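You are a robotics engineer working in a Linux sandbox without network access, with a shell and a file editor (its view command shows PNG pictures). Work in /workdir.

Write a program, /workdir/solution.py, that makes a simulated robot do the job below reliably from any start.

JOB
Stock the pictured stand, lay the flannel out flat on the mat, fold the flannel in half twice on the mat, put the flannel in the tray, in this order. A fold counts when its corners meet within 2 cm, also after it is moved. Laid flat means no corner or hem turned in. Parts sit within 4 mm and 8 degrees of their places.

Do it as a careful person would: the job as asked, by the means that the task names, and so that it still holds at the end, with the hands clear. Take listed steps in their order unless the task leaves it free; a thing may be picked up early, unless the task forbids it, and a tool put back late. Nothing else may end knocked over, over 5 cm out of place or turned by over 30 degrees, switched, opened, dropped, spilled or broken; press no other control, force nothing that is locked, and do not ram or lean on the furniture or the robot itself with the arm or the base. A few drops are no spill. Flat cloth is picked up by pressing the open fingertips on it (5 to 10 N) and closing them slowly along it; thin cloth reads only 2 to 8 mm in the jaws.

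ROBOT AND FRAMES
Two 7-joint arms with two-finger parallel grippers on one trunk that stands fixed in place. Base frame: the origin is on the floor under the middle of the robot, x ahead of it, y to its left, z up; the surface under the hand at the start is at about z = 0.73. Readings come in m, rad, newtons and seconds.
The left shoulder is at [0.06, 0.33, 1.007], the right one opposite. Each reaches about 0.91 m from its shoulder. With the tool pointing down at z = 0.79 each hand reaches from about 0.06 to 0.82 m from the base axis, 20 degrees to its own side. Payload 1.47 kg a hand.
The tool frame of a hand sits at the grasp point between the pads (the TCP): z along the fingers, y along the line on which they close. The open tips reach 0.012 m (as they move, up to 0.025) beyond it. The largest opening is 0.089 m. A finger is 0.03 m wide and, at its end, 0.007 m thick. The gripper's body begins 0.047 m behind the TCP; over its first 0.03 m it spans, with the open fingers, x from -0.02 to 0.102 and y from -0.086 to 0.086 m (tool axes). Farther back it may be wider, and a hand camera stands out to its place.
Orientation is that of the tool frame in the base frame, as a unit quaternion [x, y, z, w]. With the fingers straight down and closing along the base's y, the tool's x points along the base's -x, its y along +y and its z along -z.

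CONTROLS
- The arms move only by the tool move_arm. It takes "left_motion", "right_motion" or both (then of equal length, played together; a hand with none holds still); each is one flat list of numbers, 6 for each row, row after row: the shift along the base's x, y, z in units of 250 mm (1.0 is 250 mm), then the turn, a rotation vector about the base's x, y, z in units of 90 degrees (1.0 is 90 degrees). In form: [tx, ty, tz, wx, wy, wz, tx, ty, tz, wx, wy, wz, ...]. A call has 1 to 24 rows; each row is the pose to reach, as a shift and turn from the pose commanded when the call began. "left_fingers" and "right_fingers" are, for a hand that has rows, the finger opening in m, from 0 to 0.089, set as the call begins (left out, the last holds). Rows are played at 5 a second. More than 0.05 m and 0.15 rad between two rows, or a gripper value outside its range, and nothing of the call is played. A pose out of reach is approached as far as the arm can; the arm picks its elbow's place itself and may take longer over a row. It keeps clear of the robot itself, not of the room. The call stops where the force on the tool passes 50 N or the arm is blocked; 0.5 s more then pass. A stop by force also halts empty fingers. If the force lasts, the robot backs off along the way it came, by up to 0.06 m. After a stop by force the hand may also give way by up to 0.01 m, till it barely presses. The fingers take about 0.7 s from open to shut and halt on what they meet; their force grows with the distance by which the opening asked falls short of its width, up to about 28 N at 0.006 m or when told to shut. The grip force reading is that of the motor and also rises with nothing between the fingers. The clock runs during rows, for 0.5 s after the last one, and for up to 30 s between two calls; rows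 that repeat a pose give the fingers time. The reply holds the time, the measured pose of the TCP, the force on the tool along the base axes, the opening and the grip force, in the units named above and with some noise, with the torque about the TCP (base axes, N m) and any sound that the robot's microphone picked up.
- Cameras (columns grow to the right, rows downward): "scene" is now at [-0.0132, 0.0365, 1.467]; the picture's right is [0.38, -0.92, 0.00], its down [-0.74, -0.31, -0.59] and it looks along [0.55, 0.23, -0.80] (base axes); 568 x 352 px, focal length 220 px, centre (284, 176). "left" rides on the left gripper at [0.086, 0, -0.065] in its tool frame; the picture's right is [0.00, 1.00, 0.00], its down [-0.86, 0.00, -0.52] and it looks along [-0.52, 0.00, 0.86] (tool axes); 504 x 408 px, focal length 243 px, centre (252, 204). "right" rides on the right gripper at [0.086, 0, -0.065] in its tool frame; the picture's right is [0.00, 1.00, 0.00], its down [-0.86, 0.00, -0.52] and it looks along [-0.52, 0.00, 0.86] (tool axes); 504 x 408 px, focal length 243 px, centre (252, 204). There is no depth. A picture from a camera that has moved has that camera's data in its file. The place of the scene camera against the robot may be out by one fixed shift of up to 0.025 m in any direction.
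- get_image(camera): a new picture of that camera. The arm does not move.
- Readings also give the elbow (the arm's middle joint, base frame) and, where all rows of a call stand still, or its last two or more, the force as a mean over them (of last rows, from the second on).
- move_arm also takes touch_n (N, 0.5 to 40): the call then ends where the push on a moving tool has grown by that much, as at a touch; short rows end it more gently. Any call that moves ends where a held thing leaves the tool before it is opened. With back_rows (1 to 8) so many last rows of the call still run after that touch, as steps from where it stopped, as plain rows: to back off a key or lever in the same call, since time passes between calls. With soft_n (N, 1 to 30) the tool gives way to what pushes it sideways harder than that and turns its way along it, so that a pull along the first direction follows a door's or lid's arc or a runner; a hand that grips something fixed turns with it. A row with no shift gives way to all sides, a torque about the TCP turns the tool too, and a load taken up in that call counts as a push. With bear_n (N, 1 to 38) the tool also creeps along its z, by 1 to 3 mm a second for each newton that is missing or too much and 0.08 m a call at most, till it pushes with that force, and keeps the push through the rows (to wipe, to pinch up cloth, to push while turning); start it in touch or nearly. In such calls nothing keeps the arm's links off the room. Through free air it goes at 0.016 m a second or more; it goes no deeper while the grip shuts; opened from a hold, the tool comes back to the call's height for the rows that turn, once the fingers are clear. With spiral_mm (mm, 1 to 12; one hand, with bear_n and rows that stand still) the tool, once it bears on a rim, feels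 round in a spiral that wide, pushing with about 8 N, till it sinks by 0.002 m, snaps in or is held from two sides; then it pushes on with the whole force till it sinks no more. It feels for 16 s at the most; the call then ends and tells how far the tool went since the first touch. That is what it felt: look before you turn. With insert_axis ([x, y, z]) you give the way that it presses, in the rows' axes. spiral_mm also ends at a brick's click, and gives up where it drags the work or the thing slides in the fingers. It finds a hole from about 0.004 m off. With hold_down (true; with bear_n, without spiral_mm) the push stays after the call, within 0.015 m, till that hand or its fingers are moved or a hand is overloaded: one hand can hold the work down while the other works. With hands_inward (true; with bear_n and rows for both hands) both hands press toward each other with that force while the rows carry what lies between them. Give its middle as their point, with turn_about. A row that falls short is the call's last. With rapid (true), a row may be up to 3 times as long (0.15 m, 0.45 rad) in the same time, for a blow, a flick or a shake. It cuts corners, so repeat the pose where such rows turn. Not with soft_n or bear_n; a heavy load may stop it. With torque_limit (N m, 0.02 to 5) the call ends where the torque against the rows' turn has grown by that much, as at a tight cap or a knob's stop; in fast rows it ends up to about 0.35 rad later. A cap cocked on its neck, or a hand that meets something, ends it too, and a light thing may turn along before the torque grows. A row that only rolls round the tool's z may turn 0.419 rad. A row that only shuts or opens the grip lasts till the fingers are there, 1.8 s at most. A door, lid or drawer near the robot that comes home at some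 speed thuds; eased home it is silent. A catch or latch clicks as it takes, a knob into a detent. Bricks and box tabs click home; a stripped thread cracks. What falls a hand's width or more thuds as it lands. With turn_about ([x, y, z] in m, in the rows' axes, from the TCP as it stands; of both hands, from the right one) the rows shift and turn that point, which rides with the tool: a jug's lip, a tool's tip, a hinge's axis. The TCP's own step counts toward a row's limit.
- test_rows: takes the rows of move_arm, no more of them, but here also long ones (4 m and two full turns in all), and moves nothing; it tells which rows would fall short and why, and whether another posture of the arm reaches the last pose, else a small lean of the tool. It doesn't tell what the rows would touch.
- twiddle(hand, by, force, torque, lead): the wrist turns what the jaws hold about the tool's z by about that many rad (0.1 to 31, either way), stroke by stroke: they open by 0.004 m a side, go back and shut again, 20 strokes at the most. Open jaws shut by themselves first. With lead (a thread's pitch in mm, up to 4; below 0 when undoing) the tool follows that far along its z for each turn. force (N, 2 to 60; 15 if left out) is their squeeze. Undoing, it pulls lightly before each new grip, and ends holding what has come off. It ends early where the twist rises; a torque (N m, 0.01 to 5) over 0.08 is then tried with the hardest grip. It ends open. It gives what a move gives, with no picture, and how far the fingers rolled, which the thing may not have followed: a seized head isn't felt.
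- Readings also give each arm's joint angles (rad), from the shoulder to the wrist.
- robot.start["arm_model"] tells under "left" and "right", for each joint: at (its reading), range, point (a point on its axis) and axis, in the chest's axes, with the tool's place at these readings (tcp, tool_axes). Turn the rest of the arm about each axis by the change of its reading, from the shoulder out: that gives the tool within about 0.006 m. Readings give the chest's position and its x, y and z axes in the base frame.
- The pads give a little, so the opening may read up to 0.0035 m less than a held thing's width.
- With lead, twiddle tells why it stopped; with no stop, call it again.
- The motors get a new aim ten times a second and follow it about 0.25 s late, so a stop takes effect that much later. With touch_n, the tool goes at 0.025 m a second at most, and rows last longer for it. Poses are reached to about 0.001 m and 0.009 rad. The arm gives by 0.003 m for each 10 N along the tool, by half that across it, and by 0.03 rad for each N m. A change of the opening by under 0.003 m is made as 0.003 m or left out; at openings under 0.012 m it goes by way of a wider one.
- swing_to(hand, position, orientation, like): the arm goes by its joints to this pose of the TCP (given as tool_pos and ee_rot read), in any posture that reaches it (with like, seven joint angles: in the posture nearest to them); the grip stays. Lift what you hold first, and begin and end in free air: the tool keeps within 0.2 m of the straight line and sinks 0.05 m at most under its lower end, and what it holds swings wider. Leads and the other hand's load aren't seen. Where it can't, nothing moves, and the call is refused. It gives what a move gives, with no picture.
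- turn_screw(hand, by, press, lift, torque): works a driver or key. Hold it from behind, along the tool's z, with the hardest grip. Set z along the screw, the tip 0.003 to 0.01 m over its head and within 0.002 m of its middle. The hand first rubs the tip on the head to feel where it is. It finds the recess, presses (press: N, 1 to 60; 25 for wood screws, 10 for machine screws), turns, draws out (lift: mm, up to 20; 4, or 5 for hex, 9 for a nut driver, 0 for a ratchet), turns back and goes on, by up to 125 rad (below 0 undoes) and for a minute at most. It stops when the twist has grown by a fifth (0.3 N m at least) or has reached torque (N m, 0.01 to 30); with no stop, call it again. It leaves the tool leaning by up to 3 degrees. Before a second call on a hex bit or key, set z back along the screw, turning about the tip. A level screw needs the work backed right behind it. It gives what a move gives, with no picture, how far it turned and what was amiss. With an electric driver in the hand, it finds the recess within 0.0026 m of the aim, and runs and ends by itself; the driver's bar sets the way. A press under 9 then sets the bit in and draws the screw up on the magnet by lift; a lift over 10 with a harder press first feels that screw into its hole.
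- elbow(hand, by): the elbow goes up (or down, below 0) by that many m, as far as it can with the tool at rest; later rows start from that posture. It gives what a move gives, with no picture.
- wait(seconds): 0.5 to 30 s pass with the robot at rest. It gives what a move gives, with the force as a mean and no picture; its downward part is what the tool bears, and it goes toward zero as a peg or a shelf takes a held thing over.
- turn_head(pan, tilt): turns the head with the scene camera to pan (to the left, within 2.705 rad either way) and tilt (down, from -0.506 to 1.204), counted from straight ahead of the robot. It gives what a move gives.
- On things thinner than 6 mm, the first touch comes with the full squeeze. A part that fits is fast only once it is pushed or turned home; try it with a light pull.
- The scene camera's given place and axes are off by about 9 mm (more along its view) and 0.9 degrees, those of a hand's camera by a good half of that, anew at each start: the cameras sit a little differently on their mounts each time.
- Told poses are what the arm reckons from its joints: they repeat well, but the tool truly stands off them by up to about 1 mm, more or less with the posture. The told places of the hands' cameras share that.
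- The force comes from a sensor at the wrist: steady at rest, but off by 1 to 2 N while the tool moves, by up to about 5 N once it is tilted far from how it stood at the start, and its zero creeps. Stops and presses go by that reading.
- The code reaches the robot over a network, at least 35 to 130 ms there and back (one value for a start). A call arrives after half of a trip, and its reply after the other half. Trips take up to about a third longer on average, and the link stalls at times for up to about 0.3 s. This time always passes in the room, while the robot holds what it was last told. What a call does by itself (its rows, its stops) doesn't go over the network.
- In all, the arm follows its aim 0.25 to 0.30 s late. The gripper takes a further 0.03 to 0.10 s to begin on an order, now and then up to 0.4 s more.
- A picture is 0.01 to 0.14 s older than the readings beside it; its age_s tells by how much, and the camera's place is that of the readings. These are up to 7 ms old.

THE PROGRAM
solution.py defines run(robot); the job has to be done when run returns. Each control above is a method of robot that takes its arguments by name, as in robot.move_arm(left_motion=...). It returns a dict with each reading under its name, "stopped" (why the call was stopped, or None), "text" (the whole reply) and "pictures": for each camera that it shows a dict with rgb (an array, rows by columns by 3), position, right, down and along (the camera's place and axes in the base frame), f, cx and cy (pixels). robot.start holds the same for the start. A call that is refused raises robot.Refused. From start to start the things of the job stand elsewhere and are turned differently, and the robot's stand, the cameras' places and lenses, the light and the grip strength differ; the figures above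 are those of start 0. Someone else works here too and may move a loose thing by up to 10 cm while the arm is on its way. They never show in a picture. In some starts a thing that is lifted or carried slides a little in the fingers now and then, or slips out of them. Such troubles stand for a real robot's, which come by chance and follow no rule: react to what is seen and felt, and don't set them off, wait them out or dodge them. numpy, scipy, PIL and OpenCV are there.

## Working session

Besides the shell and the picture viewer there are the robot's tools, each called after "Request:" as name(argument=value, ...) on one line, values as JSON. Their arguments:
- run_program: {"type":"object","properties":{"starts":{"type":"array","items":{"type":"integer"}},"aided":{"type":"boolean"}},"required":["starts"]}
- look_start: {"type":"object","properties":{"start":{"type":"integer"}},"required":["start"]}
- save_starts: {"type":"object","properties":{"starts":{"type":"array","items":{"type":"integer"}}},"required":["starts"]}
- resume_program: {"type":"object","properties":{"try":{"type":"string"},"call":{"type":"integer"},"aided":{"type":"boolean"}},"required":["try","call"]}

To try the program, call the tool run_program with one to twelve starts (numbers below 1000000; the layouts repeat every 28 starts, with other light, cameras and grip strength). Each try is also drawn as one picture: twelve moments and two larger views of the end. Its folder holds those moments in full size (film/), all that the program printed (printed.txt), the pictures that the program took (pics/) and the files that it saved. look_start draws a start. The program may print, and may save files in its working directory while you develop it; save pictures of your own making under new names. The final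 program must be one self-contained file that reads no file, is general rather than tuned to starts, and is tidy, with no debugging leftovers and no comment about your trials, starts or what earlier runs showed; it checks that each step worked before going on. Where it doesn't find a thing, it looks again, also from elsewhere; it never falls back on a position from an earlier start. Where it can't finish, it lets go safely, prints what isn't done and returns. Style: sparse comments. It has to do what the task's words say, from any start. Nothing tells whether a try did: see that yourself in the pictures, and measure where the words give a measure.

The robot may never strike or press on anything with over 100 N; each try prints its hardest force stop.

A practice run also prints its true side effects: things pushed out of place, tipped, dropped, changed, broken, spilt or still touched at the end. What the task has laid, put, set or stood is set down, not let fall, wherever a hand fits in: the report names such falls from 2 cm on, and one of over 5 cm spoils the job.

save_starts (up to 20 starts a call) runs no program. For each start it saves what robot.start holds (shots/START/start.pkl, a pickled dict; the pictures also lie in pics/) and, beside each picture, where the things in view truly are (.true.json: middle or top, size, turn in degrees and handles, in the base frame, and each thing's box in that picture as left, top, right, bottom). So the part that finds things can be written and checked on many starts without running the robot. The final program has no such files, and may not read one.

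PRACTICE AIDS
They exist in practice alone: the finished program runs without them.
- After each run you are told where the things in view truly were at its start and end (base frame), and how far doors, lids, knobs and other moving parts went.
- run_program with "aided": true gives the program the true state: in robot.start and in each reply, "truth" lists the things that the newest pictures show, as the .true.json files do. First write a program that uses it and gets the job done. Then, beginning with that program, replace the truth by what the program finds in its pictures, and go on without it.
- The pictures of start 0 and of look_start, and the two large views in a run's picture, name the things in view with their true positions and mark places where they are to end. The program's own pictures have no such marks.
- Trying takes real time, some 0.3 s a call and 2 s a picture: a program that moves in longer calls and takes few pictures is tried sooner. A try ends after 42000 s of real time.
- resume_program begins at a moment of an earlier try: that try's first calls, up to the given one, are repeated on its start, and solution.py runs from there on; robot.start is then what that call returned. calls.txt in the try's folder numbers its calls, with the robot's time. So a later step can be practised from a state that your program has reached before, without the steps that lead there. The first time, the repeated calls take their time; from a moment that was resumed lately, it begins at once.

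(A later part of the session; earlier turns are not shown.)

```bash
cd /workdir; cat dev/exp_c13.py; cat dev/build.sh; ls dev
```

```text
_run = run
CAP = {'t': 1400}
class Capped(Spy):
    def __getattr__(s, name):
        if s.last['t'] > CAP['t']: raise Trouble('time cap')
        return Spy.__getattr__(s, name)
_survey = Bench.survey
def _told(bench):
    _survey(bench)
    print(errors(bench), '\nwall', bench.wall - bench[MAT].p[1], bench.rig.mount)
Bench.survey = _told
_stock = Stocker.run
def _stocked(self):
    try:
        _stock(self); print('STOCKED'); builtins.print('stocked t=%.0f' % self.rig.now['t'])
    except Exception as e:
        builtins.print('STOCK FAILED', repr(e)); raise
    finally:
        CAP['t'] = self.rig.now['t'] + 1500
Stocker.run = _stocked

def true_state():
    t = TRUTH.get('flannel'); c = np.array(t['own_corners'])
    worst = 1000 * max(norm(a - b) for a in c for b in c)
    pairs = sorted(1000 * norm(c[i] - c[j]) for i in range(4) for j in range(i))[:2]
    return t, c, worst, pairs
LINE, BASE = [], {}
def mm(v): return ','.join('%d' % round(1000 * x) for x in v)
SHORT = {'lay the flannel out flat': 'flat', 'fold the flannel once': 'fold1', 'fold the flannel again': 'fold2', "bring the flannel's corners together": 'tight', 'put the flannel in the tray': 'stow'}
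def dbg(*a):
    print(*a)
    if a[0] == 'pinch': LINE.append('g' + ','.join('%.1f' % (1000 * g) for g in a[3]))
    elif str(a[0]).startswith('choose'): LINE.append(a[0][7:10] + ('' if not a[1] else ''.join(p[-1][1:2] for p in a[1])))
    elif str(a[0]).startswith('curl'): LINE.append('c' + a[0][5:])
    elif str(a[0]).startswith('depth'): LINE.append('d' + a[0][6:])
    elif str(a[0]).startswith('stagger'): LINE.append('S' + a[0][8:])
    elif str(a[0]).startswith('blunt'): LINE.append('B' + a[0][6:])
    elif a[0] == 'spot' and a[-1]: LINE.append('TOP')
    elif str(a[0]).startswith('outline'): BASE['size'] = mm(a[1]) + ' f' + a[3][6:]
    elif str(a[0]).startswith('flat '): LINE.append('u%s/s%s/b%d,%d' % (*a[0].split()[1:], a[1][:2].max(), a[1][2:].max()))
    elif a[0] == 'STEP':
        name = SHORT[a[1]]
        if not TRUTH.get('flannel'):
            builtins.print(name, ' '.join(LINE), BASE['size'], '>%d' % a[3], a[4], flush=True); LINE.clear(); return
        t, c, worst, pairs = true_state()
        if name == 'flat': BASE['order'] = [int(np.argmax(c @ w)) for w in ([1, 1, 0], [-1, 1, 0], [-1, -1, 0], [1, -1, 0])]
        o = BASE['order']; c = c[o]
        text = ('A%.0f x%s y%s' % (worst, mm(c[:, 0] - c[1, 0]), mm(c[:, 1] - c[1, 1])) if worst < 90 else
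                'P%.0f,%.0f far%s near%s' % (*pairs, mm((c[0] - c[1])[:2]), mm((c[3] - c[2])[:2])) if pairs[1] < 60 else ''.join(map(str, o)) + ' o%.2f' % t['lies_open'])
        builtins.print(name, ' '.join(LINE), BASE['size'] * (name != 'flat'), text, 'z' + mm(c[:, 2] - TABLE), '>%d' % a[3], a[4], flush=True)
        LINE.clear()
_look = dbg_look
def dbg_look(folder, tag, hands=None):
    if not TRUTH or tag == 'hang' or tag == 'shut' and folder.rig.gap('right') > 0.02: return
    if tag == 'down' or tag == 'shut' and (true_state()[3][1] > 60 or hands == ['left']): return
    _look(folder, tag, hands if tag == 'arc' else ['right'])
    if tag == 'high' and true_state()[2] < 90:
        LINE.append('hang' + mm(folder.tips('right')[2] - true_state()[1][BASE['order'], 2]))
_is_stowed = Folder.is_stowed
def _forced(self, outline):
    verdict = _is_stowed(self, outline)
    if verdict and self.rig.now['t'] < 950 and not BASE.get('forced'):
        BASE['forced'] = True; LINE.append('FORCED'); return False
    return verdict
Folder.is_stowed = _forced
def run(robot):
    spy = Capped(robot)
    _run(spy)
    builtins.print('end t=%.0f' % spy.last['t'])
#!/bin/bash
# build.sh -> final program (dbg lines stripped);  build.sh exp.py -> dev program
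cd /workdir
if [ -z "$1" ]; then cat src/*.py | grep -vE '^\s*dbg(_look)?\(' > solution.py; else cat src/*.py dev/devtools.py "$@" > solution.py; fi
python3 -c "import ast;ast.parse(open('solution.py').read())"
base0.py
build.sh
clash.py
corner_pics.py
corners.py
cu.py
curl.py
devtools.py
e70.py
eval_parts.py
exp_c1.py
exp_c10.py
exp_c11.py
exp_c12.py
exp_c13.py
exp_c2.py
exp_c3.py
exp_c4.py
exp_c5.py
exp_c6.py
exp_c7.py
exp_c8.py
exp_c9.py
exp_cloth.py
exp_l1.py
exp_l2.py
exp_l3.py
exp_l4.py
exp_l5.py
exp_l6.py
exp_l7.py
exp_l8.py
exp_l9.py
exp_s2.py
exp_stock.py
exp_survey.py
f1.py
f2.py
f2b.py
f2c.py
f2pics.py
f3.py
final_070.py
final_082.py
flats.py
flats2.py
g1.py
g2.py
g3.py
g4.py
g5.py
g6.py
hist.py
lab.py
lab_a.py
lab_b.py
lab_c.py
lab_m1.py
lab_m2.py
lab_m3.py
lab_m4.py
lab_m5.py
lab_m6.py
lab_m7.py
lab_m8.py
lab_n1.py
lab_p1.py
lab_q1.py
lab_r1.py
lab_r2.py
lab_r2_run.py
labpics.py
layers.py
lg.sh
lib.py
mont.py
nest.py
ortho.py
packs.py
par.py
par2.py
pick.py
plan_pic.py
pm.py
q1.py
q2.py
q3.py
q4.py
q5.py
q6.py
q7.py
r1.py
r2.py
r3.py
repinch.py
rooms.py
s1.py
s2.py
s3.py
shear.py
src_v1
src_v10
src_v11
src_v12
src_v13
src_v14
src_v15
src_v16
src_v17
src_v2
src_v3
src_v4
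src_v5
src_v5b
src_v6
src_v7
src_v8
src_v9
strip.py
sub.py
t_blk2.py
t_blk3.py
t_block.py
t_choose.py
t_cloth.py
t_elbow.py
t_flip.py
t_flip2.py
t_mat.py
t_mock.py
t_mock10.py
t_mock11.py
t_mock12.py
t_mock13.py
t_mock14.py
t_mock6.py
t_mock7.py
t_mock8.py
t_mock9.py
t_plan.py
t_restow.py
t_ret.py
t_stand.py
t_stow.py
tagpics.py
tops.py
tune.py
z2.sh
zoom.py
zt.py
```

```bash
cd /workdir; for d in runs/083_*; do echo "== $d"; cat $d/printed.txt | cut -c1-200; done
```

```text
== runs/083_start589
stocked t=307
flat 2.503 g1.9 g3.2 u77.2/s44.1/b21,11  2301 o0.85 z1,13,1,6 >0 t=434
flat 1.401 g3.2 g2.9 u-0.2/s3.5/b1,4 c6.6 c1.8  2103 o0.98 z1,12,10,7 >1 t=519
fold1 g2.4,2.4 174,341 f.982 P2,13 far1,-2 near5,6 z2,1,1,11 >2 t=571
fold2 g4.5 188,324 f.861 P2,12 far1,-2 near6,5 z2,1,1,10 >0 t=610
flat TOP 0.001 g2.9 g1.9 u37.7/s0.0/b8,5  1230 o0.88 z1,17,5,1 >0 t=682
flat 0.501 g2.9 g2.9 u2.6/s0.2/b3,9 c1.0 c4.1  2103 o0.99 z5,11,11,1 >1 t=771
fold1 g2.4,2.4 174,342 f.983 P3,6 far0,-2 near5,2 z4,2,1,3 >2 t=823
fold2 g4.0 g5.6 hang139,144,145,136 S13.7 175,176 f.975 A15 x0,0,-2,-13 y-1,0,-2,-5 z7,4,2,1 >3 t=900
stow g4.5,6.4 hang140,151,152,149 B4.6 177,174 f.965 A11 x-3,0,-2,-7 y-2,0,-10,-8 z13,9,7,5 >4 t=959
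end t=961
== runs/083_start590
stocked t=316
flat 2.903 g1.5 g2.9 u9.0/s12.3/b7,6  2301 o0.98 z1,1,1,5 >0 t=443
flat 0.721 g2.9 g2.9 u0.3/s0.7/b3,4 c0.5 c5.5  3210 o1.00 z6,11,10,1 >1 t=528
fold1 g2.4,2.4 170,343 f.980 P9,14 far-12,0 near-9,-1 z9,1,1,2 >2 t=580
fold2 g3.5 g4.4 hang131,146,144,139 S16.1 172,177 f.979 A16 x-12,0,-6,-15 y-2,0,5,-5 z14,3,2,1 >3 t=657
stow g4.8,4.0 hang129,154,152,150 B7.5 173,178 f.964 A22 x-19,0,-5,-12 y-3,0,3,-3 z18,7,6,5 >0 t=723
flat TOP 0.312 g2.4 g2.9 u157.0/s79.8/b15,20  1130 o0.60 z1,1,3,1 >0 t=800
flat TOP -0.03 g2.9 g3.5 u97.5/s51.9/b0,17  1032 o0.69 z14,5,19,7 >0 t=865
flat 4.430 g11.7 g2.9 u39.5/s7.4/b3,9  1032 o0.88 z14,16,7,7 >0 t=928
flat 0.721 g2.0 g2.9 u5.8/s5.4/b6,5 c17.2  0123 o0.99 z1,1,1,13 >0 t=1009
flat 0.603 g2.4 g2.4 u1.2/s0.6/b0,4 c2.8 c8.7  1032 o0.99 z9,12,7,3 >0 t=1086
flat -0.23 g2.9 g2.4 u-0.4/s0.5/b3,4 c0.7 c1.4  1230 o0.99 z1,8,11,1 >1 t=1162
fold1 g2.4,2.4 171,343 f.980 P5,14 far-5,-2 near-6,-13 z2,1,1,1 >2 t=1215
fold2 g2.4 185,325 f.864 P8,9 far-8,-1 near-3,-8 z3,1,1,1 >0 t=1256
flat TOP 0.120 g2.9 g2.4 u67.0/s5.2/b6,11  2103 o0.89 z1,3,24,1 >0 t=1324
flat 1.223 g2.9 g2.9 u4.2/s1.7/b1,4 c0.5 c1.3  1230 o1.00 z1,9,15,1 >1 t=1413
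fold1 g2.4,2.4 171,342 f.984 P5,9 far-5,-2 near-5,-8 z2,1,1,1 >2 t=1471
fold2 g3.5 g4.4 hang130,145,144,136 S20.3 174,178 f.970 A21 x-12,0,-5,-20 y-4,0,5,-7 z4,3,1,1 >0 t=1550
flat TOP 0.132 g2.4 g0.0 g2.4 u188.6/s10.3/b12,6  3123 o0.43 z9,4,12,9 >0 t=1650
flat TOP -0.23 g2.4 g2.9 u29.3/s10.1/b4,5  1230 o0.96 z1,23,1,5 >0 t=1731
flat 0.610 g2.4 g2.4 u9.1/s1.6/b7,6 c4.8 c8.9  2103 o1.00 z3,1,9,2 >1 t=1814
end t=1817
== runs/083_start592
stocked t=217
flat 3.303 g2.5 g2.9 u241.3/s130.7/b39,52  2330 o0.35 z7,1,1,1 >0 t=327
flat 4.532 g2.5 g9.1 u17.9/s8.4/b3,8  1230 o0.97 z5,1,1,1 >0 t=395
flat 1.830 g2.9 g2.5 u34.8/s0.1/b-2,5  1032 o0.90 z1,4,13,3 >0 t=464
flat -0.30 g2.5 g11.6 u22.9/s1.2/b6,7  1032 o0.96 z1,18,22,2 >0 t=541
flat 1.421 g2.9 g2.9 u13.1/s3.9/b4,8  0123 o0.99 z1,1,10,1 >0 t=623
flat 1.823 g2.9 g2.9 u-2.1/s0.5/b3,1 c8.5 c7.5  0321 o1.00 z9,1,7,9 >1 t=710
fold1 g2.5,2.9 172,342 f.985 P9,9 far-2,-2 near1,1 z13,4,1,10 >2 t=770
fold2 g3.6 g4.4 hang119,126,127,120 S13.6 174,174 f.970 A19 x-4,0,-1,-14 y-3,0,-1,-4 z18,7,1,2 >3 t=849
stow g4.0,6.1 hang140,150,152,150 B3.3 FORCED 174,172 f.974 A15 x-4,0,-2,-5 y-2,0,-8,-5 z21,12,8,6 >0 t=913
flat TOP 0.132 g2.5 g2.1 u135.8/s32.6/b7,8  1032 o0.73 z1,1,1,1 >0 t=988
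flat -1.23 g2.9 g2.9 u12.9/s3.6/b2,6  1230 o0.98 z2,2,14,1 >0 t=1055
flat 1.830 g2.9 u11.9/s1.9/b2,6 c0.7 c3.6  1230 o0.98 z2,1,6,1 >1 t=1112
fold1 g2.9,2.5 172,343 f.941 P11,12 far-6,-7 near-7,-8 z8,1,1,1 >0 t=1170
flat TOP 0.410 g1.5 g2.9 u46.0/s2.8/b13,4  2103 o0.89 z1,26,3,5 >0 t=1244
flat 1.132 g2.9 g2.9 u5.4/s1.9/b3,9 c3.8 c3.4  1230 o1.00 z1,11,16,1 >1 t=1337
fold1 g2.5,2.5 170,344 f.982 P3,3 far-2,1 near2,-2 z3,1,1,2 >2 t=1395
fold2 g2.1 181,330 f.878 P2,6 far-1,1 near5,3 z3,1,1,3 >0 t=1437
flat TOP 0.201 g2.9 g2.9 u46.5/s3.4/b3,5  2103 o0.90 z1,7,3,1 >0 t=1508
flat 1.323 g2.9 g2.5 u2.2/s3.7/b2,6 c3.1 c1.9  1230 o1.00 z2,14,16,1 >1 t=1594
fold1 g2.5,2.5 170,345 f.985 P3,8 far-5,-3 near-2,-2 z7,1,1,2 >2 t=1649
fold2 g2.1 184,328 f.869 P3,8 far-6,-3 near0,2 z6,1,1,3 >0 t=1692
end t=1718
== runs/083_start593
stocked t=202
flat 2.703 g2.0 g2.7 u15.6/s10.6/b7,6  2301 o0.98 z1,1,1,4 >0 t=305
flat 0.721 g2.7 g2.7 u2.2/s0.7/b8,3 c2.4 c10.8  3210 o1.00 z11,11,1,1 >0 t=388
flat 0.301 g2.7 g2.3 u1.9/s8.3/b0,4 c2.4 c1.4  3012 o1.00 z1,9,11,1 >1 t=469
fold1 g2.3,2.3 170,342 f.990 P8,9 far-8,1 near-4,-8 z3,1,1,1 >2 t=519
fold2 g3.9 g4.3 hang119,136,131,128 S12.4 172,175 f.968 A14 x-7,0,-2,-12 y1,0,2,-5 z7,5,4,1 >3 t=595
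stow g4.3,12.1 174,173 f.964 A15 x-7,0,-3,-12 y2,0,-2,-8 z7,5,4,1 >3 t=646
stow g4.3,12.9 173,174 f.966 A15 x-9,0,-3,-12 y0,0,-1,-8 z7,5,4,1 >3 t=695
stow g9.7,12.1 173,170 f.967 A14 x-11,0,-2,-11 y0,0,-1,-7 z7,5,5,1 >3 t=740
stow g4.3,12.1 176,171 f.959 A16 x-12,0,-3,-11 y1,0,-3,-10 z7,6,6,1 >3 t=785
stow g9.0,4.3 hang110,135,134,151 B12.3 177,175 f.934 A32 x-23,0,-6,8 y4,0,-1,0 z11,10,9,5 >0 t=846
flat TOP 0.222 g0.0 g2.3 u247.4/s8.2/b4,7  A18 x0,0,-7,5 y0,0,-16,-16 z12,12,11,5 >0 t=892
flat TOP 1.232 g5.1 u243.8/s0.7/b2,13  A88 x10,0,-50,-38 y2,0,-61,-64 z5,11,15,5 >0 t=927
flat 3.202 g12.5 g2.3 u221.7/s48.8/b12,-6  2312 o0.51 z1,12,1,1 >0 t=1007
flat TOP -1.12 g5.5 g2.7 u18.8/s3.4/b9,5  3210 o0.97 z11,2,24,1 >0 t=1069
flat 0.830 g2.0 g2.7 u3.8/s6.1/b2,4 c9.2 c2.6  2301 o0.98 z1,1,13,9 >1 t=1158
fold1 g2.3,2.3 170,340 f.966 P9,17 far-5,-16 near5,5 z1,3,1,6 >2 t=1209
fold2 g3.9 g3.1 196,233 f.780 P11,15 far-1,-15 near7,4 z1,3,1,8 >0 t=1269
flat TOP -0.32 g2.7 g0.8 g2.7 u202.5/s83.8/b31,19  0320 o0.40 z14,7,2,14 >0 t=1352
flat TOP 2.502 g2.7 g3.5 u212.2/s1.6/b15,10  0021 o0.36 z30,30,27,6 >0 t=1419
flat 0.321 g10.9 g7.0 u76.1/s20.7/b9,10  0123 o0.84 z5,14,1,1 >0 t=1480
flat 0.703 g2.3 g2.7 u16.8/s2.0/b2,9  1032 o0.95 z1,1,16,6 >0 t=1551
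flat 0.832 g2.7 g2.7 u1.2/s4.8/b0,6 c12.3  1230 o1.00 z13,9,12,13 >0 t=1624
end t=1708
== runs/083_start597
stocked t=242
flat 2.023 u282.1/s37.9/b19,6  3012 o0.18 z1,15,1,1 >0 t=317
flat 2.503 g1.9 g2.9 u52.6/s1.0/b6,15  2301 o0.91 z1,1,1,5 >0 t=392
flat 1.301 g2.9 g2.9 u5.1/s3.4/b3,6 c8.7  2103 o1.00 z2,10,9,13 >0 t=467
flat 0.721 g2.9 g2.9 u5.9/s1.9/b4,8 c6.4 c8.2  3210 o1.00 z13,1,1,6 >1 t=547
fold1 g2.4,2.4 170,344 f.968 P9,19 far-15,6 near0,-8 z17,7,4,8 >2 t=605
fold2 g4.5 187,331 f.852 P7,22 far-18,7 near3,-6 z17,7,5,8 >0 t=653
flat TOP -0.20 g2.9 g2.9 u29.2/s13.4/b7,5  1032 o0.92 z1,1,11,1 >0 t=731
flat 0.412 g2.9 g2.9 u5.9/s0.1/b0,9 c8.4 c3.6  0123 o0.99 z1,14,7,1 >1 t=818
fold1 g2.4,2.4 172,342 f.977 P4,15 far0,3 near13,7 z3,1,3,5 >2 t=871
fold2 g3.5 g6.1 hang123,132,132,118 175,177 f.953 A22 x-5,0,0,-20 y-2,0,3,6 z17,16,14,9 >0 t=940
flat TOP -0.13 g8.3 g4.0 u214.9/s98.2/b14,15  P6,9 far283,-12 near283,-12 z6,10,10,6 >0 t=1015
flat TOP -0.30 u215.2/s98.7/b14,15  P6,9 far283,-12 near283,-12 z6,10,10,6 >0 t=1036
flat -0.03 g3.5 g2.4 u179.3/s38.2/b19,55  2132 o0.48 z14,11,19,14 >0 t=1117
flat TOP 3.920 g1.9 g4.0 u232.0/s27.7/b47,12  0023 o0.54 z1,1,13,2 >0 t=1197
flat TOP 4.021 g2.9 g4.8 u220.6/s18.9/b45,17  0023 o0.55 z1,1,1,21 >0 t=1269
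flat 3.223 g2.9 g3.5 u273.6/s28.3/b9,16  0021 o0.27 z1,1,17,1 >0 t=1319
flat TOP 3.203 g3.5 g2.4 u205.2/s50.0/b13,7  3022 o0.41 z26,1,1,1 >0 t=1396
flat TOP 3.112 g3.2 g0.0 u216.9/s43.3/b17,9  3012 o0.44 z26,4,2,3 >0 t=1459
flat 3.723 g2.9 g3.5 u300.0/s12.1/b6,12  0022 o0.24 z1,1,12,12 >0 t=1523
flat TOP 3.323 g2.9 g3.2 u63.1/s15.0/b6,17  0321 o0.80 z1,8,14,1 >0 t=1592
flat 2.721 g3.2 g3.2 u46.6/s10.4/b3,15  0123 o0.85 z1,22,2,1 >0 t=1662
flat 1.310 g1.9 g2.9 u28.3/s9.0/b9,14  3012 o0.90 z19,1,14,1 >0 t=1734
end t=1743
== runs/083_start599
stocked t=256
flat 5.7 u270.9/s2.0/b7,12  3012 o0.19 z5,15,1,1 >0 t=308
flat 5.7 g1.6 u264.5/s73.2/b0,25  2302 o0.21 z1,6,1,1 >0 t=340
flat 2.103 g2.0 g3.6 u89.3/s32.1/b17,44  2301 o0.80 z1,1,1,1 >0 t=416
flat 3.201 g2.3 g12.1 u47.6/s13.0/b32,10  2103 o0.92 z1,2,1,5 >0 t=484
flat 1.123 g2.9 g2.9 u9.6/s5.6/b3,13  1230 o1.00 z1,8,9,9 >0 t=561
flat 1.703 g2.9 g2.9 u12.7/s9.4/b5,12  2301 o0.98 z5,11,6,1 >0 t=646
flat 2.601 g2.9 g2.3 u13.1/s3.4/b13,11  2103 o1.00 z1,16,10,1 >0 t=722
flat 2.803 g3.2 g2.3 u11.3/s2.3/b1,18  2301 o0.98 z5,10,10,1 >0 t=794
flat 3.101 g2.3 u16.6/s5.8/b2,17  2301 o0.98 z4,10,12,1 >0 t=833
flat 3.403 g2.9 g6.8 u10.9/s0.6/b2,11 c13.1  2301 o0.98 z5,10,6,1 >0 t=902
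flat 1.901 g2.9 u10.1/s0.9/b3,11 c10.8 c5.1  2301 o0.98 z5,10,9,1 >1 t=958
fold1 g2.3,2.3 172,346 f.961 P14,27 far4,-8 near27,-4 z12,1,1,2 >2 t=1014
fold2 g3.2 g4.0 199,262 f.763 P14,25 far-2,-6 near23,-11 z13,1,1,1 >0 t=1072
flat TOP 2.113 g4.3 g1.6 u281.8/s14.2/b30,18  A66 x61,0,0,44 y25,0,0,0 z1,1,1,16 >0 t=1150
flat TOP 3.623 g0.0 g2.3 g3.2 u277.1/s54.1/b17,17  0320 o0.21 z5,54,29,5 >0 t=1232
flat 3.203 g2.9 u259.6/s57.4/b22,6  0320 o0.23 z8,47,9,8 >0 t=1293
flat TOP 2.803 g3.2 g3.6 u249.9/s35.6/b11,16  2301 o0.32 z8,10,2,22 >0 t=1373
flat TOP -0.01 g2.9 g2.0 u40.9/s0.2/b14,8  2103 o0.88 z1,8,10,6 >0 t=1448
flat 1.523 g2.9 g2.9 u14.5/s4.4/b3,19  1230 o1.00 z1,10,9,5 >0 t=1523
flat 1.603 g2.9 g2.9 u20.2/s10.0/b3,17  1032 o0.96 z13,6,7,1 >0 t=1607
flat 2.023 g2.9 g2.3 u22.1/s6.0/b3,17  0321 o0.97 z5,8,1,13 >0 t=1684
flat 2.701 g3.2 u23.6/s8.5/b9,15  0321 o0.96 z11,9,1,13 >0 t=1723
end t=1762
== runs/083_start601
stocked t=313
flat 3.103 g1.5 g2.7 u13.9/s10.3/b6,8  2301 o0.99 z1,1,1,4 >0 t=438
flat 0.721 g2.7 g2.7 u0.4/s1.2/b3,4 c0.9 c11.3  3210 o1.00 z11,10,10,1 >0 t=526
flat -0.10 g2.7 u-1.1/s2.1/b4,4 c0.7 c10.1  3210 o0.99 z11,10,3,1 >0 t=588
flat 0.603 g2.7 g2.1 u-0.5/s4.4/b3,3 c5.5 c3.3  2301 o0.99 z1,1,11,6 >1 t=680
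fold1 g2.4,2.4 172,345 f.976 P6,8 far5,-3 near5,-4 z2,1,1,5 >2 t=736
fold2 g3.9 g4.8 hang141,143,145,139 S15.7 173,176 f.983 A16 x1,0,-1,-14 y-4,0,0,-3 z7,6,4,3 >3 t=817
stow g4.5,5.1 hang137,150,152,148 B7.9 175,175 f.959 A16 x-8,0,0,-8 y-14,0,-6,-4 z11,12,10,6 >0 t=881
flat TOP 0.432 g2.7 u248.4/s5.4/b2,9  A23 x0,0,-14,-5 y0,0,-17,-19 z11,11,6,9 >0 t=920
flat TOP 0.330 g2.4 u246.3/s25.4/b7,40  A81 x0,0,-41,-33 y0,0,-70,-70 z5,5,9,15 >0 t=962
flat 3.801 g2.1 u245.1/s15.7/b11,11  A69 x57,0,-2,57 y-37,0,-61,-37 z18,8,7,18 >0 t=1010
flat TOP 4.130 g3.3 g2.4 u224.5/s56.9/b15,-7  1301 o0.38 z2,8,2,2 >0 t=1098
flat TOP -1.01 g2.4 u258.4/s2.8/b-7,4  1301 o0.38 z2,8,5,2 >0 t=1148
flat -0.01 g3.3 g3.3 u6.4/s6.4/b6,2  2103 o0.97 z9,1,4,9 >0 t=1212
flat 0.223 g2.7 g2.7 u4.0/s5.1/b7,7 c9.4 c14.5  1230 o1.00 z14,9,1,10 >0 t=1300
flat 0.403 g7.5 g2.4 u5.9/s13.5/b1,8  1032 o0.95 z1,6,11,1 >0 t=1374
flat 1.232 g2.7 g2.7 u11.6/s3.2/b6,8 c8.3 c6.4  0321 o0.98 z3,12,1,1 >1 t=1461
fold1 g2.4,2.4 172,349 f.970 P7,10 far5,-4 near3,-6 z9,1,2,1 >2 t=1517
fold2 g3.6 g3.9 209,253 f.728 P5,13 far12,1 near3,-4 z7,1,2,1 >0 t=1576
flat TOP -0.03 g2.7 g3.3 u176.9/s76.2/b12,32  2001 o0.58 z1,5,5,1 >0 t=1656
flat TOP 2.220 g3.9 g2.7 u160.7/s64.5/b11,8  1200 o0.61 z1,1,3,3 >0 t=1725
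flat 2.510 g2.7 g2.7 u46.2/s3.6/b2,8  2103 o0.88 z1,14,1,13 >0 t=1792
end t=1813
== runs/083_start603
stocked t=277
flat 2.303 g1.6 g2.9 u79.9/s14.5/b6,18  2301 o0.82 z2,8,1,9 >0 t=399
flat 1.621 g3.2 g2.3 u61.7/s8.2/b4,20  3210 o0.89 z1,3,32,1 >0 t=475
flat -0.12 g2.0 g7.6 u35.9/s8.2/b1,7  3210 o0.90 z1,3,31,1 >0 t=546
flat 1.503 g2.9 g2.9 u-0.4/s1.2/b5,2 c2.0 c1.2  2301 o1.00 z1,16,12,3 >1 t=636
fold1 g2.3,2.3 170,342 f.985 P5,8 far5,-2 near3,-5 z2,1,1,7 >2 t=688
fold2 g4.0 g5.2 hang142,142,146,138 S15.8 171,175 f.986 A16 x2,0,-2,-13 y-2,0,-2,-6 z3,2,1,1 >3 t=765
stow g4.9,5.9 hang140,150,154,149 B6.0 FORCED 171,174 f.975 A10 x-8,0,-1,-7 y-6,0,-8,-5 z8,8,7,5 >0 t=824
flat TOP 0.030 g0.0 g2.9 u245.7/s4.3/b3,9  A16 x0,0,-10,-4 y0,0,-12,-14 z7,7,5,6 >0 t=881
flat TOP 1.130 u245.7/s3.7/b3,9  A16 x0,0,-10,-4 y0,0,-12,-14 z7,7,5,6 >0 t=897
flat 2.130 g4.0 u245.0/s3.8/b4,10  A21 x0,0,-10,-3 y0,0,-18,-12 z7,7,5,7 >0 t=935
flat TOP 3.430 g4.3 u242.5/s3.7/b6,28  P8,13 far0,0 near7,7 z5,5,5,13 >0 t=970
flat TOP 3.910 g6.8 u254.6/s13.1/b11,33  P14,20 far71,62 near70,42 z5,5,5,5 >0 t=1010
flat 1.803 g2.9 g3.2 u146.0/s80.5/b28,30  0321 o0.65 z4,3,2,3 >0 t=1099
flat 1.312 g2.9 g4.0 u70.7/s27.0/b12,17  3210 o0.90 z1,2,1,4 >0 t=1182
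flat 0.903 g2.3 g2.9 u5.0/s0.5/b4,6 c13.4  2301 o1.00 z1,15,10,15 >0 t=1259
flat 0.921 g2.9 g3.2 u6.4/s8.7/b4,9 c4.4 c4.2  3210 o0.99 z1,12,2,1 >1 t=1345
fold1 g2.3,2.9 170,341 f.945 P3,10 far-1,-3 near0,-10 z1,1,4,2 >0 t=1401
flat TOP 0.413 g2.3 g2.3 u38.0/s2.0/b26,8  1032 o0.99 z1,1,1,9 >0 t=1477
flat 0.621 u37.9/s1.5/b26,7  1032 o0.99 z1,1,1,9 >0 t=1498
flat 1.021 g2.9 g2.9 u51.0/s5.0/b11,11  0123 o0.90 z1,20,34,25 >0 t=1576
flat 0.921 g2.3 g9.2 u47.6/s35.4/b1,19  0123 o0.86 z1,12,1,29 >0 t=1648
flat 0.921 g11.5 g2.0 u2.6/s8.9/b0,7 c10.4  0123 o0.98 z1,12,2,16 >0 t=1715
end t=1778
== runs/083_start607
stocked t=207
flat 6.0 g2.9 u253.1/s37.9/b11,21  3002 o0.34 z3,1,1,1 >0 t=269
flat 3.102 g2.9 g4.0 u301.0/s0.1/b31,44  1201 o0.39 z6,14,5,6 >0 t=346
flat 5.101 g2.9 g2.9 u18.5/s7.1/b11,6  2103 o0.96 z1,14,10,1 >0 t=417
flat 1.623 g2.9 g2.9 u32.1/s18.4/b4,8  1230 o0.94 z9,8,13,6 >0 t=487
flat 1.603 g3.3 g2.9 u14.9/s6.9/b5,13  1032 o0.94 z11,8,15,2 >0 t=560
flat 4.003 g2.9 g2.9 u23.6/s5.2/b6,14  1032 o0.95 z11,11,10,6 >0 t=638
flat 2.323 g2.9 g2.9 u17.4/s3.2/b9,10  1230 o0.96 z11,15,19,5 >0 t=713
flat 5.2 g2.9 u27.3/s23.2/b5,10  1230 o0.90 z10,6,20,3 >0 t=764
flat 4.223 g2.0 g2.9 u18.4/s5.3/b5,13  1230 o0.97 z11,8,11,4 >0 t=835
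flat 1.032 g2.0 g2.9 u14.5/s3.9/b7,13  1230 o0.96 z11,19,10,5 >0 t=897
flat 1.803 g3.3 g2.4 u11.5/s1.2/b14,13  1032 o0.97 z11,13,1,4 >0 t=973
flat 5.603 g2.0 g2.9 u12.6/s1.4/b14,13  1032 o0.98 z11,4,14,4 >0 t=1054
flat 3.423 g2.9 g2.9 u12.7/s1.0/b13,11  1230 o0.98 z11,11,8,5 >0 t=1130
flat 5.5 g2.9 u38.7/s24.1/b3,9  1230 o0.88 z10,13,23,1 >0 t=1180
flat 1.823 g2.4 g2.0 u39.2/s18.2/b9,9  1230 o0.87 z12,12,14,4 >0 t=1245
flat 3.803 g2.9 g4.4 u12.9/s1.3/b11,12 c2.5 c15.5  1032 o0.96 z10,14,7,1 >1 t=1327
fold1 g2.4,2.9 169,349 f.938 P17,28 far-27,-2 near-17,-1 z11,4,4,1 >0 t=1384
flat TOP 0.802 g2.9 g7.3 u198.4/s18.5/b24,27  0120 o0.55 z1,16,19,1 >0 t=1451
flat TOP 3.920 g0.0 g5.3 g2.9 u191.9/s27.6/b-6,23  1023 o0.42 z1,18,2,7 >0 t=1554
flat 8.0 g3.3 u170.2/s64.7/b22,21  0023 o0.73 z1,1,16,2 >0 t=1594
flat 3.123 g2.0 u158.6/s65.5/b21,22  0023 o0.73 z1,1,11,3 >0 t=1632
flat 4.623 g2.0 u167.5/s68.5/b22,22  0023 o0.73 z1,1,12,4 >0 t=1675
end t=1708
== runs/083_start610
stocked t=420
flat 2.803 g2.0 g2.7 u15.2/s12.6/b8,11  2301 o0.97 z1,1,1,20 >0 t=566
flat 1.921 g2.7 g2.7 u1.3/s4.1/b6,2 c2.2 c10.9  3210 o1.00 z11,12,1,1 >0 t=653
flat 0.501 g2.7 g2.4 u4.8/s5.8/b0,4 c1.3 c2.0  3012 o1.00 z1,8,11,1 >1 t=735
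fold1 g2.4,2.4 173,341 f.985 P7,11 far-7,0 near-3,-10 z3,1,4,6 >2 t=786
fold2 g4.1 185,327 f.860 P6,7 far-6,0 near-4,-6 z3,1,5,7 >0 t=826
flat TOP 0.023 g2.0 g2.7 u43.4/s2.7/b5,8  0321 o0.90 z1,7,27,3 >0 t=894
flat 1.401 g2.7 g2.4 u18.0/s6.7/b14,4  3012 o0.99 z1,10,19,11 >0 t=968
flat 0.823 g2.0 g2.7 u12.7/s0.7/b3,18  0321 o1.00 z1,13,1,1 >0 t=1044
flat 2.301 g2.7 g2.7 u12.8/s2.6/b12,4  3012 o0.99 z1,14,15,1 >0 t=1118
flat 0.523 g2.7 g2.7 u10.6/s0.2/b2,16  0321 o1.00 z1,13,12,1 >0 t=1195
flat 0.703 g2.7 g1.7 u11.2/s2.3/b6,13  1032 o0.99 z1,1,11,8 >0 t=1259
flat 0.832 g2.0 u11.2/s0.0/b7,13  1032 o1.00 z1,1,13,8 >0 t=1298
flat 1.432 g2.0 u11.2/s1.7/b7,16  1032 o1.00 z1,1,12,7 >0 t=1334
flat 1.332 g2.0 g2.7 u14.2/s8.4/b1,18  0321 o0.99 z1,8,3,1 >0 t=1402
flat 1.430 g2.7 g2.7 u15.3/s0.6/b7,14  1032 o0.98 z1,1,1,5 >0 t=1472
flat 0.823 g2.7 g2.7 u13.8/s1.7/b0,17  1230 o0.99 z15,4,16,7 >0 t=1550
flat 1.430 g3.1 u15.6/s0.0/b12,16  1230 o0.98 z15,4,21,6 >0 t=1590
flat 2.821 g2.7 g3.1 u14.5/s6.5/b5,14  0123 o0.96 z18,19,1,21 >0 t=1662
flat 2.023 g3.1 g2.7 u14.3/s7.3/b7,24  0321 o1.00 z1,1,3,3 >0 t=1732
flat 2.403 g2.7 g3.1 u17.8/s3.9/b9,24  1032 o0.98 z3,1,1,6 >0 t=1798
flat 1.723 g7.5 g2.4 u25.5/s1.8/b29,23  0321 o0.99 z1,1,8,3 >0 t=1871
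end t=1925
== runs/083_start613
stocked t=258
flat 2.003 g2.0 g4.0 u56.5/s1.1/b8,16  2301 o0.83 z11,13,1,8 >0 t=372
flat 1.601 g2.8 g2.8 u0.9/s0.3/b2,7 c9.9  2103 o0.98 z9,10,10,1 >0 t=448
flat 1.823 g2.8 g2.8 u-2.5/s1.1/b1,2 c1.5 c6.2  1230 o0.99 z3,4,12,1 >1 t=538
fold1 g2.4,2.4 171,344 f.977 P5,6 far-4,0 near-5,-4 z4,1,1,1 >2 t=592
fold2 g4.0 g5.2 hang133,138,138,137 172,183 f.933 A13 x-1,0,-3,-10 y1,0,11,1 z8,5,6,1 >0 t=660
flat TOP -0.23 g5.2 g4.8 u176.2/s4.3/b2,3  P6,11 far272,-11 near266,-18 z10,22,22,4 >0 t=731
flat TOP -0.13 g2.4 g2.8 u214.2/s15.6/b1,5  1133 o0.35 z1,1,1,1 >0 t=811
flat 5.113 g2.8 g2.4 u172.9/s26.2/b5,14  2130 o0.48 z1,1,1,2 >0 t=889
flat TOP 6.532 g3.2 g2.8 u77.0/s2.8/b21,19  1032 o0.83 z28,2,29,1 >0 t=964
flat 2.323 g3.2 g3.2 u38.6/s1.0/b2,7  1230 o0.90 z1,4,1,1 >0 t=1033
flat 1.230 g2.8 g3.6 u68.3/s9.9/b6,14  1032 o0.80 z25,3,11,1 >0 t=1104
flat 2.123 g2.8 g2.8 u58.7/s3.6/b9,7  1230 o0.86 z1,3,2,1 >0 t=1165
flat 0.903 g12.4 g5.2 u65.5/s25.5/b0,15  1032 o0.83 z20,3,6,1 >0 t=1225
flat 2.132 g3.2 g3.6 u50.1/s5.4/b7,8  1230 o0.88 z1,13,1,1 >0 t=1296
flat 1.103 g3.2 g3.2 u59.2/s1.9/b2,23  2301 o0.85 z3,1,2,1 >0 t=1380
flat 4.0 g2.8 u67.5/s18.3/b0,14  2301 o0.77 z2,1,35,1 >0 t=1429
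flat 2.032 g2.8 g2.8 u45.0/s5.8/b8,19  1230 o0.89 z1,1,2,4 >0 t=1503
flat 1.103 g3.6 u52.6/s1.9/b9,19  1230 o0.85 z1,1,2,1 >0 t=1536
flat 2.503 g8.0 g3.2 u43.4/s5.9/b-5,23  1032 o0.84 z19,4,23,6 >0 t=1600
flat 2.932 g4.4 g2.4 u60.8/s18.7/b4,20  0321 o0.84 z3,13,16,21 >0 t=1683
flat 1.703 g10.8 g3.6 u48.9/s1.7/b5,19  1032 o0.88 z21,4,17,10 >0 t=1749
end t=1759
== runs/083_start615
stocked t=371
flat 2.623 g3.7 g3.0 u97.7/s16.0/b11,11  0320 o0.69 z1,1,7,1 >0 t=521
flat 3.101 g3.0 g1.9 u80.3/s16.8/b3,5  3012 o0.81 z2,8,1,1 >0 t=586
flat 0.712 g3.0 g3.0 u74.8/s11.1/b0,5  0123 o0.78 z15,1,1,1 >0 t=663
flat 1.803 g3.0 u75.5/s12.6/b1,5  0123 o0.77 z14,1,1,1 >0 t=706
flat 3.703 g3.0 g2.2 u10.7/s4.7/b4,6  1032 o0.99 z17,4,11,1 >0 t=777
flat 1.912 g3.0 g3.0 u0.7/s2.8/b0,2 c3.3 c14.2  0123 o0.98 z9,6,12,1 >0 t=863
flat 0.023 g3.0 g3.0 u0.5/s2.0/b1,6 c0.0 c11.0  0321 o0.97 z5,12,10,1 >0 t=961
flat -0.21 g3.3 g3.0 u10.6/s8.7/b0,6  0123 o0.97 z9,13,9,1 >0 t=1044
flat 1.123 g3.0 g3.0 u8.2/s2.0/b5,3 c8.0 c7.0  1230 o0.98 z11,3,1,9 >1 t=1140
fold1 g2.2,2.2 170,344 f.982 P15,22 far-10,-9 near-8,-10 z19,2,2,10 >2 t=1192
fold2 g3.7 g4.4 hang120,142,141,134 178,182 f.941 A46 x-17,0,-3,-37 y-9,0,12,-19 z19,6,1,1 >0 t=1259
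flat TOP 1.432 g2.2 g0.0 g1.1 g2.2 u140.0/s6.5/b45,44  3200 o0.71 z1,1,6,6 >0 t=1362
flat 3.101 g3.0 g3.3 u252.1/s15.1/b-3,13  2113 o0.35 z1,4,4,2 >0 t=1446
flat 4.331 g3.7 g3.0 u178.4/s94.0/b43,22  1132 o0.68 z1,1,1,6 >0 t=1528
flat 3.823 g1.9 g3.0 u85.3/s10.6/b9,17  1230 o0.74 z9,29,-9,38 >0 t=1600
flat 4.5 g3.0 u86.9/s16.8/b25,15  1230 o0.77 z38,28,1,30 >0 t=1644
flat 5.0 g2.2 u104.9/s23.6/b8,28  1230 o0.66 z4,16,5,48 >0 t=1686
flat 2.321 g1.9 g2.2 u28.6/s6.5/b2,8  0123 o0.95 z10,9,1,1 >0 t=1768
flat 1.103 g2.2 g3.0 u5.6/s3.2/b2,4 c2.4 c0.8  1032 o0.98 z1,6,12,1 >1 t=1854
end t=1872
```

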